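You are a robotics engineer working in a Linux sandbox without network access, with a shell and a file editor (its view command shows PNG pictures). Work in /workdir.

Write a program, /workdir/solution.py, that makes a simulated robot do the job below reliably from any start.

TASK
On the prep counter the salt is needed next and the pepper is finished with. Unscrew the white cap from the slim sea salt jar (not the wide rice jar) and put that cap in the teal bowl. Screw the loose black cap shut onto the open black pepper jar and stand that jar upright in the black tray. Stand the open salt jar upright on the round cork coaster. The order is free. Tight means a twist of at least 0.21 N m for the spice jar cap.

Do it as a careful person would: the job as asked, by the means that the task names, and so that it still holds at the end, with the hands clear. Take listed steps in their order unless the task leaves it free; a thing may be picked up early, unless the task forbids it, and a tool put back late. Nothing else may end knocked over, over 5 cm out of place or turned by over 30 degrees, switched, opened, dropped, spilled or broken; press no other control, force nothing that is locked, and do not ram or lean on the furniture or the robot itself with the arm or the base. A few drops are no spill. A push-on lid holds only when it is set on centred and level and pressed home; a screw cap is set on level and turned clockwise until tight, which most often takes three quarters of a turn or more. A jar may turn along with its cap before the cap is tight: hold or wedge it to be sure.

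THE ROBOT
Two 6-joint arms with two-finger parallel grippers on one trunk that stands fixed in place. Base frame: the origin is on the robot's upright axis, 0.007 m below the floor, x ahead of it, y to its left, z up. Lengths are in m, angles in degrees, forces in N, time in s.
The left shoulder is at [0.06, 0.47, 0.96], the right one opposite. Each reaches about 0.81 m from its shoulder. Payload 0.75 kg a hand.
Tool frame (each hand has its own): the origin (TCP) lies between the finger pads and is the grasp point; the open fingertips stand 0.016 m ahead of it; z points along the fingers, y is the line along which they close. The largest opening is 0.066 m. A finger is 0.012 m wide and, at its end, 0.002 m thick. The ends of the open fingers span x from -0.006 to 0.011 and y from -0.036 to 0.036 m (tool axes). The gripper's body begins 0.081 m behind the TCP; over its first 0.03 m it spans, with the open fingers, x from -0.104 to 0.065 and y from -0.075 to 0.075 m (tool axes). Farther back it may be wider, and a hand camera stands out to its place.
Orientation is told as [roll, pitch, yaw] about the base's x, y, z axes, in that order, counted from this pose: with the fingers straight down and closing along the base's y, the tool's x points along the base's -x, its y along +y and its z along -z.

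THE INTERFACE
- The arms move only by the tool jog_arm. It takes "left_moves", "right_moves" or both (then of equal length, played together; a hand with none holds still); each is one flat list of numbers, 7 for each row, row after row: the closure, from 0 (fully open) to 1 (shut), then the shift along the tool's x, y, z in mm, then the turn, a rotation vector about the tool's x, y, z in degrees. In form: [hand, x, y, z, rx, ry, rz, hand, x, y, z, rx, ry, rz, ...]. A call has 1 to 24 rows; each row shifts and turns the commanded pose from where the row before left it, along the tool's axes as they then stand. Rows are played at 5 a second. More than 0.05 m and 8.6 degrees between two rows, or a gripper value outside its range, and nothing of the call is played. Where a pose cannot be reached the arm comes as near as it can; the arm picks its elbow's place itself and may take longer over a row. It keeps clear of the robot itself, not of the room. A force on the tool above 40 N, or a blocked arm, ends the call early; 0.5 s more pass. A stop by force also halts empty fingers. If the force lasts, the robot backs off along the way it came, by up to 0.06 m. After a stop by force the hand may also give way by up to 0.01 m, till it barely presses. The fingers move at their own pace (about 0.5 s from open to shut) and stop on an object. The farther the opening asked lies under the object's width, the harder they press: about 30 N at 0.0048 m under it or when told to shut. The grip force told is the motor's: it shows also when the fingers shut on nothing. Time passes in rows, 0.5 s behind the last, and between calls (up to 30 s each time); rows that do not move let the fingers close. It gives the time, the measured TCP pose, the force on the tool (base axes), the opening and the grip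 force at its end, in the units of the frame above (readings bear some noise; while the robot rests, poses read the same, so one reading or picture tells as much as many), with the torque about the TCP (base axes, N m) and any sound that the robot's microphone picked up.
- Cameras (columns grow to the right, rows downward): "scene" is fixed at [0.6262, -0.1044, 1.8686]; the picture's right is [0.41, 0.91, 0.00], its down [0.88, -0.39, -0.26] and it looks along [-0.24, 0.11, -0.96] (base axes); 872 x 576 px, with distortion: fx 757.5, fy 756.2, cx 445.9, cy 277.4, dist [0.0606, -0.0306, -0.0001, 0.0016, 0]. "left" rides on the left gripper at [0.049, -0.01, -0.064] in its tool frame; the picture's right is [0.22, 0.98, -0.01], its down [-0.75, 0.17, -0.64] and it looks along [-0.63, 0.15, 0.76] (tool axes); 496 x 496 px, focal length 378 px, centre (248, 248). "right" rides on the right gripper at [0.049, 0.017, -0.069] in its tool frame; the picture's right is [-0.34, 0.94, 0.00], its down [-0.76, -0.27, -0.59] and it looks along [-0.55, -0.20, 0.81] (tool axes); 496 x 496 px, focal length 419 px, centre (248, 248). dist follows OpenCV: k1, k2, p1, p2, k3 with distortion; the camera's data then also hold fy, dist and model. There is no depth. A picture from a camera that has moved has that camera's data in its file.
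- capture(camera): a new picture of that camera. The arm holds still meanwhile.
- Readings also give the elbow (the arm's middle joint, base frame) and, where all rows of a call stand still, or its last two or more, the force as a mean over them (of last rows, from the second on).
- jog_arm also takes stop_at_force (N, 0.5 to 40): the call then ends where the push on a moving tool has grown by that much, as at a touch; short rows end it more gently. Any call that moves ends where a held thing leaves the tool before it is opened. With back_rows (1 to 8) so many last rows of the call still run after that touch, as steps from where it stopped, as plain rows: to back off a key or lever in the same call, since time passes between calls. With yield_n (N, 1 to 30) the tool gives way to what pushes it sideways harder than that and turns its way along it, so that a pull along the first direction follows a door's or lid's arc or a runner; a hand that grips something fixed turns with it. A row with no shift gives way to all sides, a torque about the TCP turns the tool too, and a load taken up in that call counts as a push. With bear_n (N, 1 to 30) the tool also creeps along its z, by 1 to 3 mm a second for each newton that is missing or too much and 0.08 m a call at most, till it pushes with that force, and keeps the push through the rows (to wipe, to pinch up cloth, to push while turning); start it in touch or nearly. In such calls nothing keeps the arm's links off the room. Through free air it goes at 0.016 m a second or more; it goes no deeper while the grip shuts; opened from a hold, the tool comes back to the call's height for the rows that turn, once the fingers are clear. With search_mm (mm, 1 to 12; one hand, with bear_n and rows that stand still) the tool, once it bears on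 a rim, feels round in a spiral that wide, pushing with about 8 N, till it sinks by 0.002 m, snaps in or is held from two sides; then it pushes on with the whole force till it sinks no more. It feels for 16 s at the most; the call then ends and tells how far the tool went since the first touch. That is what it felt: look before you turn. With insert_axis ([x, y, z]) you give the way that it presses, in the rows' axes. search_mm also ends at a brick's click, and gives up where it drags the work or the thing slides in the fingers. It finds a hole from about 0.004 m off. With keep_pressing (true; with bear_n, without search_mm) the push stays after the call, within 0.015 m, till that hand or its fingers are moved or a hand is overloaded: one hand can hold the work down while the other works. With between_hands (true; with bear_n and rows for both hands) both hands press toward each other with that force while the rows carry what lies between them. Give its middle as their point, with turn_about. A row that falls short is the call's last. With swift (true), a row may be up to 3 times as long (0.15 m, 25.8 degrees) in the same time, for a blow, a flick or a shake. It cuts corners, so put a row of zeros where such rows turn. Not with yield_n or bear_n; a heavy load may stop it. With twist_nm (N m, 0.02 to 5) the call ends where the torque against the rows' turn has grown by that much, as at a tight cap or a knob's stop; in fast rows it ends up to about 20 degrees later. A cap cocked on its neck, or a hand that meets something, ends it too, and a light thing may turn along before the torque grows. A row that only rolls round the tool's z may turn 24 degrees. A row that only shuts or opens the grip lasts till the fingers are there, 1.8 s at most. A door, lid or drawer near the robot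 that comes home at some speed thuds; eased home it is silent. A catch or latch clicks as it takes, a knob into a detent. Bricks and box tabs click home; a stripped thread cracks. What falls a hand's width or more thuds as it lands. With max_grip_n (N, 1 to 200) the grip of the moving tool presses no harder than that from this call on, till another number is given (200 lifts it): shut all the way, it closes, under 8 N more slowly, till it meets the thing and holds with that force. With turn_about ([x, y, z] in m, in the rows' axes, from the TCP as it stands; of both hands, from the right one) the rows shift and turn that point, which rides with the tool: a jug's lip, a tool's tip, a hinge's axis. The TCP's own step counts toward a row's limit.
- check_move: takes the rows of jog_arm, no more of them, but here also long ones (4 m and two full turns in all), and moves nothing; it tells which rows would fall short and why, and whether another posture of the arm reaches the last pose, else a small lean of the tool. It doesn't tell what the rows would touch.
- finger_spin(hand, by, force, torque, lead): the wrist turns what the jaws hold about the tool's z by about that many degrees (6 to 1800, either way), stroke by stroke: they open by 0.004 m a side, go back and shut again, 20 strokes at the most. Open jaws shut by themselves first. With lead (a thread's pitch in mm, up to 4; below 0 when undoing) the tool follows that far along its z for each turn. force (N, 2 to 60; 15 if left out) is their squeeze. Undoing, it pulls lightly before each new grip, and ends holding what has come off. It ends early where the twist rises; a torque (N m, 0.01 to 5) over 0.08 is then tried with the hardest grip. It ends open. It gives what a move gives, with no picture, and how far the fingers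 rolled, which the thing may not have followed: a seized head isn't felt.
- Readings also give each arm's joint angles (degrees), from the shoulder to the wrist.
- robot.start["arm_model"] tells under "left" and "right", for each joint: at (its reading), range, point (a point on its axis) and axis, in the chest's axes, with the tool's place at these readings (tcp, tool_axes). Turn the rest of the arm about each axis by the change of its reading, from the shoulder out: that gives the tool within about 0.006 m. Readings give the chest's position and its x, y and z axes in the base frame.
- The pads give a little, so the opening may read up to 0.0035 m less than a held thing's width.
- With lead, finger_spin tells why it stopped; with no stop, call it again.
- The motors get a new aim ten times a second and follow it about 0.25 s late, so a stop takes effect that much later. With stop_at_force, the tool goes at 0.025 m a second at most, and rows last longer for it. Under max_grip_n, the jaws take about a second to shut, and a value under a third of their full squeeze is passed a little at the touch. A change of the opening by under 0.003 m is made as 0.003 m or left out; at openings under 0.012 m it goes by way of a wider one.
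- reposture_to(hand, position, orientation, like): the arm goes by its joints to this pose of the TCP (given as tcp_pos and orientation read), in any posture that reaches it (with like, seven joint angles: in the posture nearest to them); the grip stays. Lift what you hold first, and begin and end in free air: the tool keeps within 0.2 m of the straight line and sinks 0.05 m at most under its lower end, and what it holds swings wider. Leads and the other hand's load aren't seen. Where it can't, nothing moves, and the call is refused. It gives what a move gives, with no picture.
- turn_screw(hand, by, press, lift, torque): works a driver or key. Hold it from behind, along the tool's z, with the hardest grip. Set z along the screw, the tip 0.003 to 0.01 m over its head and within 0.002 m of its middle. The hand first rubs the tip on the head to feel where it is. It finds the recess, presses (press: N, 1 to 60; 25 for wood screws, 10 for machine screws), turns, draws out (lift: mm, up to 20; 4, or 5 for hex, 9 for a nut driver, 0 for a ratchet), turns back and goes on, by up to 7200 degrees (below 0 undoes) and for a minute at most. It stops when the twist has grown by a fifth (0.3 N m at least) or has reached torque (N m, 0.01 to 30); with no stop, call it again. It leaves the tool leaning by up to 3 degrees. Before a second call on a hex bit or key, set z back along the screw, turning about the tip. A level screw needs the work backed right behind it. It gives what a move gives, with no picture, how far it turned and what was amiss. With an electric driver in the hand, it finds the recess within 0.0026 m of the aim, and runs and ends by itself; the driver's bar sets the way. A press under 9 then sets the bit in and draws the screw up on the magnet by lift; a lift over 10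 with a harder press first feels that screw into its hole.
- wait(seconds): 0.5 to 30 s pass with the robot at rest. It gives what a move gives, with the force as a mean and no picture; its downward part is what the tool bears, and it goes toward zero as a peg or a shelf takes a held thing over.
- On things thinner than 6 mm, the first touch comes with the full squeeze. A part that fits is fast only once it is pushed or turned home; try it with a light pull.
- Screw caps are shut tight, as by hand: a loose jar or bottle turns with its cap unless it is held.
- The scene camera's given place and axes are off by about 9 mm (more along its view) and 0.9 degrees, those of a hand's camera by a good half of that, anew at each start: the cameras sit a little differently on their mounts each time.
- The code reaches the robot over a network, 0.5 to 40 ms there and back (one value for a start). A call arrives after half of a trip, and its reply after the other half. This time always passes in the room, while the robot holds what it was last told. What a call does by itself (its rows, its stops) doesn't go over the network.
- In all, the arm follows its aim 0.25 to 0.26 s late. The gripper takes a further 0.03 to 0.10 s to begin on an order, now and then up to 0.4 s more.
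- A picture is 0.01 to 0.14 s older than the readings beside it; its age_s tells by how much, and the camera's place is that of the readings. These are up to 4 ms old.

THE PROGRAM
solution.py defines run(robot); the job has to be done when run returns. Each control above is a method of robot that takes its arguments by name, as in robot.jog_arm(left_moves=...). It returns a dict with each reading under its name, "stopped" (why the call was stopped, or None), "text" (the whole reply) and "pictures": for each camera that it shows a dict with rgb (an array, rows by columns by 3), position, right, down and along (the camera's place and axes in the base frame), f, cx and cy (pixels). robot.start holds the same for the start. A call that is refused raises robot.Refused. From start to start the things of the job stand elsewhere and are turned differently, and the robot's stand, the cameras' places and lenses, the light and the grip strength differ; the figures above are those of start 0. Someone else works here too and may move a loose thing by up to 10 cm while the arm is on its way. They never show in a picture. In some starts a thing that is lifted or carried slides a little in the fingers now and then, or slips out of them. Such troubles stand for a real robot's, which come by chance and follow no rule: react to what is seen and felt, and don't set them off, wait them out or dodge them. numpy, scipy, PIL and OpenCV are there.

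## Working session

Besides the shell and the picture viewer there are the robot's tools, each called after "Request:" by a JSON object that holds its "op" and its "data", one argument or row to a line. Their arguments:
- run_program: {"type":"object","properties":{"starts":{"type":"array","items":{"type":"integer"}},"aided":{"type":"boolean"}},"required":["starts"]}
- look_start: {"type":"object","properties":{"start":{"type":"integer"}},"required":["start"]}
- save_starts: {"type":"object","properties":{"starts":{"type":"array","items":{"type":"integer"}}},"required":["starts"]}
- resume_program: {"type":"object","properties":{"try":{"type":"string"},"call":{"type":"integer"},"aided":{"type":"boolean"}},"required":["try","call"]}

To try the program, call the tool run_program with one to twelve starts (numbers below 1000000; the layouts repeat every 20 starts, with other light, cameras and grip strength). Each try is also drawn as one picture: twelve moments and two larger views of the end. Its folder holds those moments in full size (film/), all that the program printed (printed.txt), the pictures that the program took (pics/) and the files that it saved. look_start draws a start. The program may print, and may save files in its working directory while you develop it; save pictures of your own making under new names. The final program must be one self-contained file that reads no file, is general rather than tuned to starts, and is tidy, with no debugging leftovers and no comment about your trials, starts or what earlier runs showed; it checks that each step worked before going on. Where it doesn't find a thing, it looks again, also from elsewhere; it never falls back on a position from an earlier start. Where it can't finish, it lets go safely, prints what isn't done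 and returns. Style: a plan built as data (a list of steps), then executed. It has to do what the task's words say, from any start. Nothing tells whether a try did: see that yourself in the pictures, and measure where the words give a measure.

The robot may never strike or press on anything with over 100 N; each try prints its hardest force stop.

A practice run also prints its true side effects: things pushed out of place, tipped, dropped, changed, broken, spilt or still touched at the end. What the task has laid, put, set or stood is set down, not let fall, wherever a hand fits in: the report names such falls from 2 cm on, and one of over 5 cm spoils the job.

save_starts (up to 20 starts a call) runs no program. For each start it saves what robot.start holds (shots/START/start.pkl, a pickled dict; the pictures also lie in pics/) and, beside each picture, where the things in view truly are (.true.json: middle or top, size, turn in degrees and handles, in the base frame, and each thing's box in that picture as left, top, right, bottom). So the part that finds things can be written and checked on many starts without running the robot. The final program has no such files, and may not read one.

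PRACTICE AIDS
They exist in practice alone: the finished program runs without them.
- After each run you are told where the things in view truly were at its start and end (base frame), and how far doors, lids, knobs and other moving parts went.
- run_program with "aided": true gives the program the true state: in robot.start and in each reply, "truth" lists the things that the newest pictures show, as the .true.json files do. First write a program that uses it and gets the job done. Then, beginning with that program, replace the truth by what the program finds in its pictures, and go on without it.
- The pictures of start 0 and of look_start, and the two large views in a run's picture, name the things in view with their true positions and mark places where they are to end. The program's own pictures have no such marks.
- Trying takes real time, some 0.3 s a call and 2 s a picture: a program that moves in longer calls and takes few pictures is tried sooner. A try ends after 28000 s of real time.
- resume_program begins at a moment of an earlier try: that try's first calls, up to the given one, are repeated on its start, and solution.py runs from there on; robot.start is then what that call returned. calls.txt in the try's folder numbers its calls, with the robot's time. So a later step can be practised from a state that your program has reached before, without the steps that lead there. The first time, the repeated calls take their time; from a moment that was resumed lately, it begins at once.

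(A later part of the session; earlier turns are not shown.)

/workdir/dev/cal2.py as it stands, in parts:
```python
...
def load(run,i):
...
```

```bash
cd /workdir && python3 - <<'E'
import pickle,numpy as np
L=pickle.load(open('runs/014_start11/log.pkl','rb')); prev=L[0]
print(L[0][4]-L[0][3][[0,1,3,4,5,6]])
for e in L[1:]:
    print(e[0],*((e[3]-prev[3])[[0,1,3,4,5,6]]*10).round().astype(int),'|',*((e[1]-e[5])*1000).round(1),end=' ;  '); prev=e
    if e[0]=='zero': print()
E
```

```text
[-0.12809363 -1.55353353  0.44286423  0.08055603 -0.62979972 -0.11238018]
zero 0 0 2 0 -2 0 | 0.6 1.2 -8.8 ;  
zero 0 0 0 0 0 0 | 0.6 1.2 -8.8 ;  
zero 0 0 0 0 0 0 | 0.6 1.2 -8.8 ;  
tiny 0 0 0 0 0 0 | 0.6 1.2 -8.8 ;  tiny 0 0 0 0 0 0 | 0.6 1.2 -8.8 ;  tiny 0 0 0 0 0 0 | 0.6 1.2 -8.8 ;  tiny 0 0 0 0 0 0 | 0.6 1.2 -8.8 ;  tiny 0 0 0 0 0 0 | 0.6 1.2 -8.8 ;  j4 0 0 0 0 0 0 | 1.0 1.5 -8.8 ;  j4 0 0 1 0 0 0 | 1.0 1.4 -9.9 ;  j4 0 0 0 0 0 0 | 1.4 1.7 -10.0 ;  j4 0 0 1 0 0 0 | 1.8 1.9 -10.1 ;  j4 0 0 0 0 0 0 | 2.2 2.2 -10.1 ;  j4 -1 0 1 2 3 0 | 1.4 2.1 -10.3 ;  j4 0 0 0 0 0 0 | 1.8 2.3 -10.4 ;  j4 0 0 0 0 0 0 | 1.3 2.0 -10.3 ;  j4 0 0 0 0 0 0 | 0.9 1.7 -10.3 ;  j4 0 0 0 0 0 0 | 0.5 1.4 -10.3 ;  j4 0 0 0 -2 0 0 | 0.3 0.0 -10.5 ;  j4 0 0 0 -1 0 0 | -0.1 -0.3 -10.4 ;  j4 0 0 0 0 -3 0 | 0.4 0.1 -10.5 ;  j4 0 0 0 0 0 0 | -0.0 -0.2 -10.5 ;  zero 0 0 0 0 0 0 | -0.0 -0.2 -10.5 ;  
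j0 0 0 0 0 0 0 | 0.3 -0.5 -10.5 ;  j0 0 0 0 0 0 0 | 0.5 -0.9 -10.5 ;  j0 2 0 0 0 0 1 | 0.1 -0.4 -10.6 ;  j0 0 0 0 0 0 0 | 0.3 -0.7 -10.6 ;  j0 0 0 0 0 0 0 | 0.5 -1.0 -10.6 ;  j0 1 0 0 0 -3 0 | 0.8 0.1 -10.7 ;  j0 1 0 0 0 -1 0 | 1.0 -0.1 -10.7 ;  j0 0 0 0 0 0 0 | 0.8 0.2 -10.7 ;  j0 0 0 0 0 0 0 | 0.6 0.5 -10.7 ;  j0 0 0 0 0 0 -2 | 0.4 0.8 -10.7 ;  j0 0 0 0 0 0 0 | 0.2 1.1 -10.7 ;  j0 0 0 0 0 0 0 | 0.0 1.4 -10.7 ;  j0 -4 0 0 3 1 0 | 0.7 1.1 -10.6 ;  j0 0 0 0 0 0 0 | 0.6 1.2 -10.6 ;  zero 0 0 0 0 0 0 | 0.6 1.2 -10.6 ;  
j3 0 0 0 0 0 0 | 0.9 0.7 -10.6 ;  j3 0 0 0 0 0 0 | 1.2 0.3 -10.6 ;  j3 0 0 0 2 0 0 | 1.0 0.4 -10.6 ;  j3 0 0 0 0 0 0 | 1.2 0.1 -10.6 ;  j3 0 0 0 3 0 0 | 1.1 0.4 -10.6 ;  j3 0 0 0 0 0 0 | 1.4 -0.0 -10.6 ;  j3 0 0 0 3 0 0 | 1.0 0.4 -10.7 ;  j3 0 0 0 0 0 0 | 0.8 0.7 -10.7 ;  j3 0 0 0 0 0 0 | 0.5 1.1 -10.7 ;  j3 0 0 0 -3 0 0 | 0.7 0.7 -10.7 ;  j3 0 0 0 0 0 0 | 0.4 1.2 -10.7 ;  j3 0 0 0 -2 0 0 | 0.8 0.8 -10.4 ;  j3 0 0 0 0 0 0 | 0.5 1.1 -10.5 ;  j3 0 0 0 -3 -1 0 | 0.6 0.9 -10.6 ;  zero 0 0 0 0 1 0 | 0.7 0.9 -10.6 ;  
j2 0 0 0 0 0 0 | 1.2 1.2 -9.7 ;  j2 0 0 2 0 0 0 | 1.3 1.1 -9.5 ;  j2 0 0 1 0 0 0 | 1.8 1.5 -8.7 ;  j2 0 0 4 0 -1 0 | 0.9 1.1 -10.3 ;  j2 0 0 1 0 0 0 | 1.2 1.4 -9.7 ;  j2 0 0 2 0 0 0 | 1.2 1.2 -9.8 ;  j2 0 0 1 0 0 0 | 1.6 1.4 -9.1 ;  j2 0 0 5 0 0 0 | 0.7 0.9 -10.3 ;  j2 0 0 0 0 0 0 | -0.2 0.4 -11.3 ;  j2 0 0 0 0 0 0 | -0.9 -0.0 -12.3 ;  j2 0 0 0 0 0 0 | -1.6 -0.5 -13.3 ;  j2 0 0 -4 0 2 0 | -1.5 -0.7 -12.5 ;  j2 0 0 -2 0 2 0 | -1.7 -0.6 -12.2 ;  j2 0 0 -1 -3 -1 1 | -1.9 -1.6 -13.0 ;  j2 0 0 0 0 -1 0 | -1.7 -1.6 -13.7 ;  j2 0 0 -2 0 0 0 | -1.8 -1.6 -14.1 ;  zero 0 0 0 0 0 0 | -1.7 -1.6 -14.1 ;  
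j1 0 0 0 0 -2 0 | -1.5 -1.5 -12.2 ;  j1 0 0 0 0 0 0 | -1.8 -1.6 -10.2 ;  j1 0 0 0 1 0 0 | -2.1 -1.7 -8.3 ;  j1 0 0 0 0 -1 0 | -2.2 -1.7 -6.3 ;  j1 0 0 0 0 1 0 | -2.4 -1.8 -4.3 ;  j1 0 1 0 0 0 0 | -2.5 -2.0 -2.9 ;  j1 -1 6 -1 2 0 -1 | -2.2 -1.2 -4.2 ;  j1 0 1 0 0 -1 0 | -2.2 -1.2 -2.8 ;  j1 0 5 -1 0 1 0 | -2.4 -1.3 -4.2 ;  j1 1 0 0 -3 1 1 | -1.9 -1.9 -6.1 ;  j1 0 0 0 2 0 0 | -1.6 -1.1 -7.7 ;  j1 0 0 -1 0 0 0 | -1.3 -0.9 -9.3 ;  j1 0 0 -1 0 0 0 | -0.9 -0.4 -10.6 ;  j1 0 0 0 0 0 0 | -0.7 -0.3 -12.5 ;  j1 0 0 0 0 1 0 | -0.8 -0.4 -14.4 ;  j1 0 -2 0 0 -1 0 | -0.2 0.1 -15.3 ;  j1 0 -3 0 0 -1 0 | -0.1 0.0 -15.0 ;  j1 0 -1 0 0 2 0 | -0.3 0.1 -16.7 ;  zero 0 0 0 0 0 0 | -0.3 0.1 -16.7 ;  
down 0 0 0 0 0 0 | -0.3 0.1 -14.6 ;  down 0 0 0 0 -2 0 | 0.3 0.4 -12.7 ;  down 0 0 2 0 -4 0 | 0.6 0.8 -11.3 ;  down 0 0 4 0 -5 0 | 0.7 0.6 -11.5 ;  down 0 0 3 0 -4 0 | 0.5 0.6 -11.1 ;  down 0 0 4 0 -4 0 | 0.4 0.5 -10.9 ;  down 0 0 4 0 -5 0 | 0.8 0.2 -10.8 ;  down 0 0 4 0 -4 0 | 0.6 0.6 -10.9 ;  down 0 0 3 0 -4 0 | 0.3 0.5 -10.7 ;  down 0 -1 2 0 -3 0 | 0.8 0.6 -9.6 ;  down 0 0 4 0 -4 0 | 0.3 0.3 -9.6 ;  down 0 0 3 0 -4 0 | 0.3 0.0 -9.3 ;  roll 0 0 2 -1 -2 142 | 0.4 -0.1 -10.2 ;  roll -1 0 0 0 0 152 | 0.5 -0.3 -10.2 ;  roll 0 0 1 1 -1 149 | 0.5 0.1 -10.5 ;  roll 0 0 0 -1 0 151 | 0.5 -0.4 -10.5 ;  roll 0 0 0 1 -1 148 | 0.6 0.1 -10.5 ;  roll 0 0 -1 0 1 150 | 0.6 0.1 -10.5 ;  
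```

```bash
cd /workdir && ls dev runs && cat dev/p0_trace.py dev/p1_core.py
```

```text
dev:
base0.py
base1.py
cal1.py
cal2.py
cal_0.pkl
cal_2.pkl
cal_8.pkl
close.py
crops.py
design.py
fing.pkl
fing0.py
fing1.py
fric.py
gshape.py
lib.py
mkdata.py
p0_trace.py
p1_core.py
p2_arm.py
p3_calib.py
p4_vision.py
reg0.py
reg1.py
reg_0.pkl
reg_2.pkl
reg_8.pkl
show.py
t.py
t2.py
tdet.py
tmeas.py
tring.py
x6.py
x7.py
x8.py
x9.py
x_common.py

runs:
002_start0
003_start0
004_start0
004_start2
004_start8
005_start2
006_start11
007_start11
008_start11
009_start11
009_start16
009_start6
010_start11
011_start11
012_start11
013_start11
014_start11
def trace(*a): print(*a)
"""Open the salt jar, shut the pepper jar and put everything in its place.

One hand holds a jar from the side while the other turns its cap from above.
Lengths are in metres and angles in degrees.
"""
from dataclasses import dataclass, replace

import cv2
import numpy as np
from scipy import ndimage
from scipy.optimize import least_squares
from scipy.sparse import coo_matrix, csgraph
from scipy.spatial.transform import Rotation

UP = np.array([0.0, 0.0, 1.0])
ELBOW = np.array([0.0596, 0.0, 0.3])        # seen from the shoulder, upper arm upright
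FOREARM = 0.3
WRIST_TO_TCP = 0.1995
FINGERTIP = 0.016
FULL_OPENING = 0.066
JOINT_PLAY = np.array([0.12, 0.62, 0.33, 0.1, 0.22, 0.1])   # friction's share of a joint's lag
COUNTER_GUESS = 0.9                         # where the search for the counter's height begins

# The three outline edges of a finger near its tip: tool axes, y counted from the pad.
FINGER_EDGES = np.array([[[15.9, 17.9, -20.7], [8.8, 2.5, 14.8]],
                         [[7.3, -0.1, 16.5], [-2.0, -0.2, 16.2]],
                         [[-1.9, 0.0, 14.8], [-14.5, 3.4, -20.7]]]) / 1000


class Setback(Exception):
    """A step did not work out, but may on another try."""


class Impossible(Exception):
    """A step cannot be done."""


# ---------------------------------------------------------------- geometry

def turn(vector):
    return Rotation.from_rotvec(vector, degrees=True).as_matrix()


def turn_vector(matrix):
    return Rotation.from_matrix(matrix).as_rotvec(degrees=True)


def cos_sin(angle):
    return np.cos(np.radians(angle)), np.sin(np.radians(angle))


def about_y(angle):
    c, s = cos_sin(angle)
    return np.array([[c, 0, s], [0, 1, 0], [-s, 0, c]])


def about_z(angle):
    c, s = cos_sin(angle)
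    return np.array([[c, -s, 0], [s, c, 0], [0, 0, 1]])


def length(vector):
    return np.linalg.norm(vector, axis=-1)


def at_height(xy, z):
    xy = np.asarray(xy, float)[..., :2]
    return np.concatenate([xy, np.broadcast_to(z, xy.shape[:-1])[..., None]], -1)


def circle(radius, z=0.0, count=48):
    return at_height(radius * np.stack(cos_sin(np.arange(count) * 360 / count), -1), z)


def grid(*axes):
    return np.stack(np.meshgrid(*axes, indexing="ij"), -1)


def lattice(*axes):
    return grid(*axes).reshape(-1, len(axes))


# ---------------------------------------------------------------- pictures

def sample(image, pixels):
    return ndimage.map_coordinates(image, [pixels[..., 1], pixels[..., 0]], order=1, mode="nearest")


class View:
    """A picture with the place and the lens of its camera."""

    def __init__(self, picture):
        self.rgb = np.ascontiguousarray(picture["rgb"], np.uint8)
        self.grey = self.rgb.astype(np.float32).mean(2)
        self.position = np.array(picture["position"], float)
        axes = np.c_[picture["right"], picture["down"], picture["along"]]
        self.axes = Rotation.from_matrix(axes).as_matrix()
        self.lens = np.array([[picture["f"], 0, picture["cx"]],
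                              [0, picture.get("fy", picture["f"]), picture["cy"]], [0, 0, 1.0]])
        self.distortion = np.array(picture.get("dist", np.zeros(5)), float)
        self.clear = np.ones(self.grey.shape, np.float32)    # 0 where the robot hides the room

    def pixels(self, local):
        """Pixels of points given in the camera's own axes."""
        depth = np.maximum(local[..., 2], 1e-3)
        x, y = local[..., 0] / depth, local[..., 1] / depth
        if self.distortion.any():
            k1, k2, p1, p2, k3 = self.distortion
            r2 = np.minimum(x * x + y * y, 1.0)
            gain = 1 + r2 * (k1 + r2 * (k2 + r2 * k3))
            x, y = (x * gain + 2 * p1 * x * y + p2 * (r2 + 2 * x * x),
                    y * gain + 2 * p2 * x * y + p1 * (r2 + 2 * y * y))
        return np.stack([x, y], -1) * np.diag(self.lens)[:2] + self.lens[:2, 2]

    def project(self, points):
        return self.pixels((points - self.position) @ self.axes)

    def inside(self, pixels, margin=2):
        size = np.array(self.grey.shape[::-1])
        return ((pixels >= margin) & (pixels < size - 1 - margin)).all(-1)

    def sees(self, points):
        pixels = self.project(points)
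        return self.inside(pixels) & (sample(self.clear, pixels) > 0.99)

    def hide(self, corners):
        """Mark what a convex solid covers as out of sight."""
        local = (corners - self.position) @ self.axes
        if local[:, 2].max() > 0.02:
            outline = cv2.convexHull(np.clip(self.pixels(local), -20000, 20000).astype(np.int32))
            cv2.fillConvexPoly(self.clear, outline, 0)
            cv2.polylines(self.clear, [outline], True, 0, 9)

    def unwarp(self, image, points):
        """The image as it falls on a grid of points in the room."""
        pixels = np.clip(self.project(points), -9, 9999).astype(np.float32)
        return cv2.remap(image, pixels, None, cv2.INTER_LINEAR)


def strongest_edges(image, pixels, normals, reach):
    """Where the image rises most steeply along each normal, and by how much."""
    steps = np.arange(-reach, reach + 0.01, 0.2)
    along = normals[..., None, :]
    line = pixels[..., None, :] + steps[:, None] * along
    rise = sample(image, line + along) - sample(image, line - along)
    return pixels + steps[rise.argmax(-1)][..., None] * normals, rise.max(-1)


def soften(errors):
    """Errors in standard deviations, flattened so that outliers count little."""
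    return errors / (1 + (errors / 2) ** 2) ** 0.4
```

```bash
cd /workdir && cat dev/p2_arm.py
```

```text
# ---------------------------------------------------------------- the arms

def finger_solids(opening):
    """The corners of both fingers, in tool axes."""
    finger = np.r_[lattice([-0.002, 0.009], [0.0, 0.0025], [0.016]),
                   lattice([-0.026, 0.026], [0.005, 0.03], [-0.05])] + [0, opening / 2, 0]
    return [finger, finger * [1, -1, 1]]


RAIL = lattice([-0.033, 0.033], [-0.075, 0.075], [-0.103, -0.081])
BRACKET = np.r_[lattice([-0.104], [-0.023, 0.023], [-0.101]), lattice([-0.114, -0.03], [-0.023, 0.023], [-0.119, -0.14])]
HOUSING = lattice([-0.035, 0.035], [-0.035, 0.035], [-0.22, -0.103])


@dataclass(frozen=True)
class Pose:
    """A tool pose whose fingers point away from the shoulder, `dip` degrees downward."""
    position: np.ndarray
    dip: float = 90.0
    roll: float = 0.0

    def raised(self, height):
        return replace(self, position=self.position + height * UP)


class Arm:
    """One arm: its kinematics, its calibration and its moves."""

    def __init__(self, robot, name, readings):
        self.robot, self.name, self.readings = robot, name, readings
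        self.side = 1 if name == "right" else -1
        self.signs = np.array([self.side, 1, 1, self.side, 1, self.side])
        self.told_shoulder = np.add(robot.start["arm_model"][name]["point"][1], readings["chest position"])
        self.shift = np.zeros(3)            # the shoulder's true place less the one that is told
        self.offsets = np.zeros(6)          # true joint angles less those that are read
        self.mount_error = np.zeros(6)      # the camera's true shift and turn on its bracket
        self.aim = self.joints()
        self.heading = np.zeros(6)          # the way that each joint last went
        self.opening = FULL_OPENING
        self.goal = None
        self.stopped = None
        view = View(robot.start["pictures"][name])
        position, axes = self.read_frame()
        self.mount = axes.T @ (view.position - position), axes.T @ view.axes

    @property
    def shoulder(self):
        return self.told_shoulder + self.shift

    def read(self, what):
        return np.array(self.readings[f"{self.name}_{what}"], float)

    def read_frame(self):
        axes = Rotation.from_euler("xyz", self.read("orientation"), degrees=True).as_matrix()
        return self.read("tcp_pos"), axes @ about_y(180)

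    def chain(self, joints):
        """Elbow, wrist and tool axes at these joint angles."""
        upper = about_z(joints[0]) @ about_y(joints[1])
        lower = upper @ about_y(joints[2])
        elbow = self.shoulder + upper @ ELBOW
        axes = lower @ about_z(joints[3]) @ about_y(joints[4]) @ about_z(joints[5])
        return elbow, elbow + FOREARM * lower[:, 2], axes

    def forward(self, joints):
        _, wrist, axes = self.chain(joints)
        return wrist + WRIST_TO_TCP * axes[:, 2], axes

    def levers(self, joints):
        """How far the TCP goes for one degree of each joint."""
        return np.array([self.forward(joints + step)[0] - self.forward(joints - step)[0]
                         for step in np.eye(6) / 2]).T

    def joints(self):
        """The joint readings, sharpened by the finer reading of the TCP."""
        joints = self.read("joint angles")[[0, 1, 3, 4, 5, 6]] * self.signs
        levers = self.levers(joints)
        miss = self.read("tcp_pos") + self.shift - self.forward(joints)[0]
        return joints + levers.T @ np.linalg.solve(levers @ levers.T + 2e-6 * np.eye(3), miss)

    def frame(self):
        """The tool's true position and axes."""
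        return self.forward(self.joints() + self.offsets)

    def true_mount(self, error):
        return self.mount[0] + error[:3], turn(error[3:]) @ self.mount[1]

    def camera_frame(self, told, joints):
        """The camera's true position and axes, from those that its picture tells."""
        read_position, read_axes = self.forward(joints)
        position, axes = self.forward(joints + self.offsets)
        told_axes = told[1] @ self.mount[1].T
        position = position + told[0] + self.shift - told_axes @ self.mount[0] - read_position
        axes = axes @ read_axes.T @ told_axes
        shift, tilt = self.true_mount(self.mount_error)
        return position + axes @ shift, axes @ tilt

    def solids(self):
        """The corners of the arm's parts as it stands: the fingers first."""
        position, axes = self.frame()
        elbow, wrist, _ = self.chain(self.joints() + self.offsets)
        cube = lattice(*[[-1, 1]] * 3)
        hand = finger_solids(self.read("width")) + [RAIL + 0.03 * UP, RAIL, BRACKET, HOUSING,
                                                    self.mount[0] + 0.02 * cube]
        thickness = 0.04 * cube @ about_z(self.bearing(wrist)).T
        return ([position + part @ axes.T for part in hand]
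                + [np.r_[elbow + thickness, end + thickness] for end in (wrist, self.shoulder)])

    def bearing(self, position):
        away = np.asarray(position)[..., :2] - self.shoulder[:2]
        return np.degrees(np.arctan2(away[..., 1], away[..., 0]))

    def axes_at(self, pose):
        return about_z(self.bearing(pose.position)) @ about_y(90 + pose.dip) @ about_z(pose.roll)

    def inverse(self, pose):
        """True joint angles for a pose, or for one with an array of positions."""
        away = pose.position - self.shoulder
        cos, sin = cos_sin(pose.dip)
        out, up = length(away[..., :2]) - WRIST_TO_TCP * cos, away[..., 2] + WRIST_TO_TCP * sin
        upper, crook = length(ELBOW), np.arctan2(ELBOW[0], ELBOW[2])
        bend = np.arccos(np.clip((out ** 2 + up ** 2 - upper ** 2 - FOREARM ** 2)
                                 / (2 * upper * FOREARM), -1, 1))
        lean = np.arctan2(out, up) - np.arctan2(FOREARM * np.sin(bend), upper + FOREARM * np.cos(bend))
        shoulder, elbow = np.degrees(lean - crook), np.degrees(bend + crook)
        return np.stack(np.broadcast_arrays(self.bearing(pose.position), shoulder, elbow, 0.0,
                                            90 + pose.dip - shoulder - elbow, pose.roll), -1)

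    def reaches(self, pose):
        joints = self.inverse(pose) - self.offsets
        return ((joints >= [-100, -60, 24, -90, -90, -168]) & (joints <= [100, 66, 155, 90, 123, 168])).all(-1)

    def call(self, control, **arguments):
        reply = control(**arguments)
        self.readings.update(reply)
        self.stopped = reply["stopped"]
        if self.stopped or "out of reach" in reply["text"]:
            self.aim, self.heading = self.joints(), np.zeros(6)
            return False
        return True

    def play(self, aims, **options):
        """Lead the motors through these joint angles. Tells whether they got to the end."""
        closure = float(np.clip(1 - self.opening / FULL_OPENING, 0, 1))
        for first in range(0, len(aims), 24):
            rows = []
            for aim in aims[first:first + 24]:
                (start, axes), (end, end_axes) = self.forward(self.aim), self.forward(aim)
                rows += [closure, *(1000 * axes.T @ (end - start)), *turn_vector(axes.T @ end_axes)]
                self.aim = aim
            if not self.call(self.robot.jog_arm, **{f"{self.name}_moves": [float(v) for v in rows]}, **options):
                return False
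        return True

    def advance(self, changes, **options):
        """Turn the joints by one change after another, taking up the friction where one reverses."""
        aims = [self.aim]
        for change in changes:
            heading = np.where(abs(change) > 0.02, np.sign(change), self.heading)
            aims.append(aims[-1] + change + (heading - self.heading) * JOINT_PLAY)
            self.heading = heading
        return self.play(aims[1:] + aims[-1:], **options)

    def swing(self, pose):
        """Go to a pose by the joints, through free air."""
        aim = self.inverse(pose) - self.offsets
        position, axes = self.forward(aim)
        angles = Rotation.from_matrix(axes @ about_y(180)).as_euler("xyz", degrees=True)
        heading = np.clip(aim - self.aim, -1, 1)
        if not self.call(self.robot.reposture_to, hand=self.name, position=(position - self.shift).tolist(),
                         orientation=angles.tolist(), like=np.insert(aim * self.signs, 2, 0).tolist()):
            raise Setback(f"the {self.name} arm was stopped on its way")
        self.aim, self.heading, self.goal = aim, heading, pose

    def glide(self, *poses, pace=0.015):
        """Go through poses on straight lines, `pace` metres a row."""
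        path = [self.goal]
        for pose in poses:
            last = path[-1]
            count = int(np.ceil(max(length(pose.position - last.position) / pace, 1,
                                    np.hypot(pose.dip - last.dip, pose.roll - last.roll) / 4.5)))
            path += [Pose(last.position + t * (pose.position - last.position),
                          last.dip + t * (pose.dip - last.dip), last.roll + t * (pose.roll - last.roll))
                     for t in np.arange(1, count + 1) / count]
        self.goal = path[-1]
        if not self.advance(np.diff([self.inverse(pose) for pose in path], axis=0)):
            self.stay()
            raise Setback(f"the {self.name} arm fell short: {self.stopped or 'out of reach'}")

    def stay(self):
        """Take the place where the tool is as its goal."""
        joints = self.joints() + self.offsets
        self.goal = Pose(self.forward(joints)[0], joints[[1, 2, 4]].sum() - 90, joints[5])

    def settle(self, tolerance=0.0005):
        """Correct the aim until the tool truly is at its goal."""
        target, before = self.inverse(self.goal) - self.offsets, None
        for _ in range(10):
            joints = self.joints()
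            error = target - joints
            trace("settle", self.name, error.round(2), (self.aim - joints).round(2), ((self.frame()[0] - self.goal.position) * 1000).round(1))
            if length(self.frame()[0] - self.goal.position) < tolerance and abs(error[[1, 2, 4]].sum()) < 0.6:
                break
            error[abs(error) * np.maximum(length(self.levers(joints).T), 0.001) < tolerance / 3] = 0
            if before is not None:
                error += 0.1 * np.sign(error) * (abs(joints - before) < 0.04)
            before = joints
            if not self.advance([np.clip(error, -2, 2)]):
                raise Setback(f"the {self.name} arm cannot settle: {self.stopped or 'out of reach'}")

    def creep(self, pose, stride=0.012, tolerance=0.0005):
        """Go to a pose close by, keeping true to the straight line."""
        start = self.goal.position
        count = int(np.ceil(max(length(pose.position - start) / stride, 1)))
        for index in range(1, count + 1):
            self.glide(replace(pose, position=start + (pose.position - start) * index / count), pace=0.004)
            self.settle(tolerance if index == count else 0.0015)

    def set_opening(self, opening, force=200):
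        self.opening = opening
        self.play([self.aim] * 3, max_grip_n=force)
        return float(self.read("width"))

    def roll_to(self, roll, pace=20, **options):
        """Turn the wrist alone. Tells whether it got there."""
        count = int(np.ceil(max(abs(roll - self.goal.roll) / pace, 1)))
        change = np.eye(6)[5] * (roll - self.goal.roll) / count
        self.goal = replace(self.goal, roll=roll)
        return self.advance([change] * count, **options)
```

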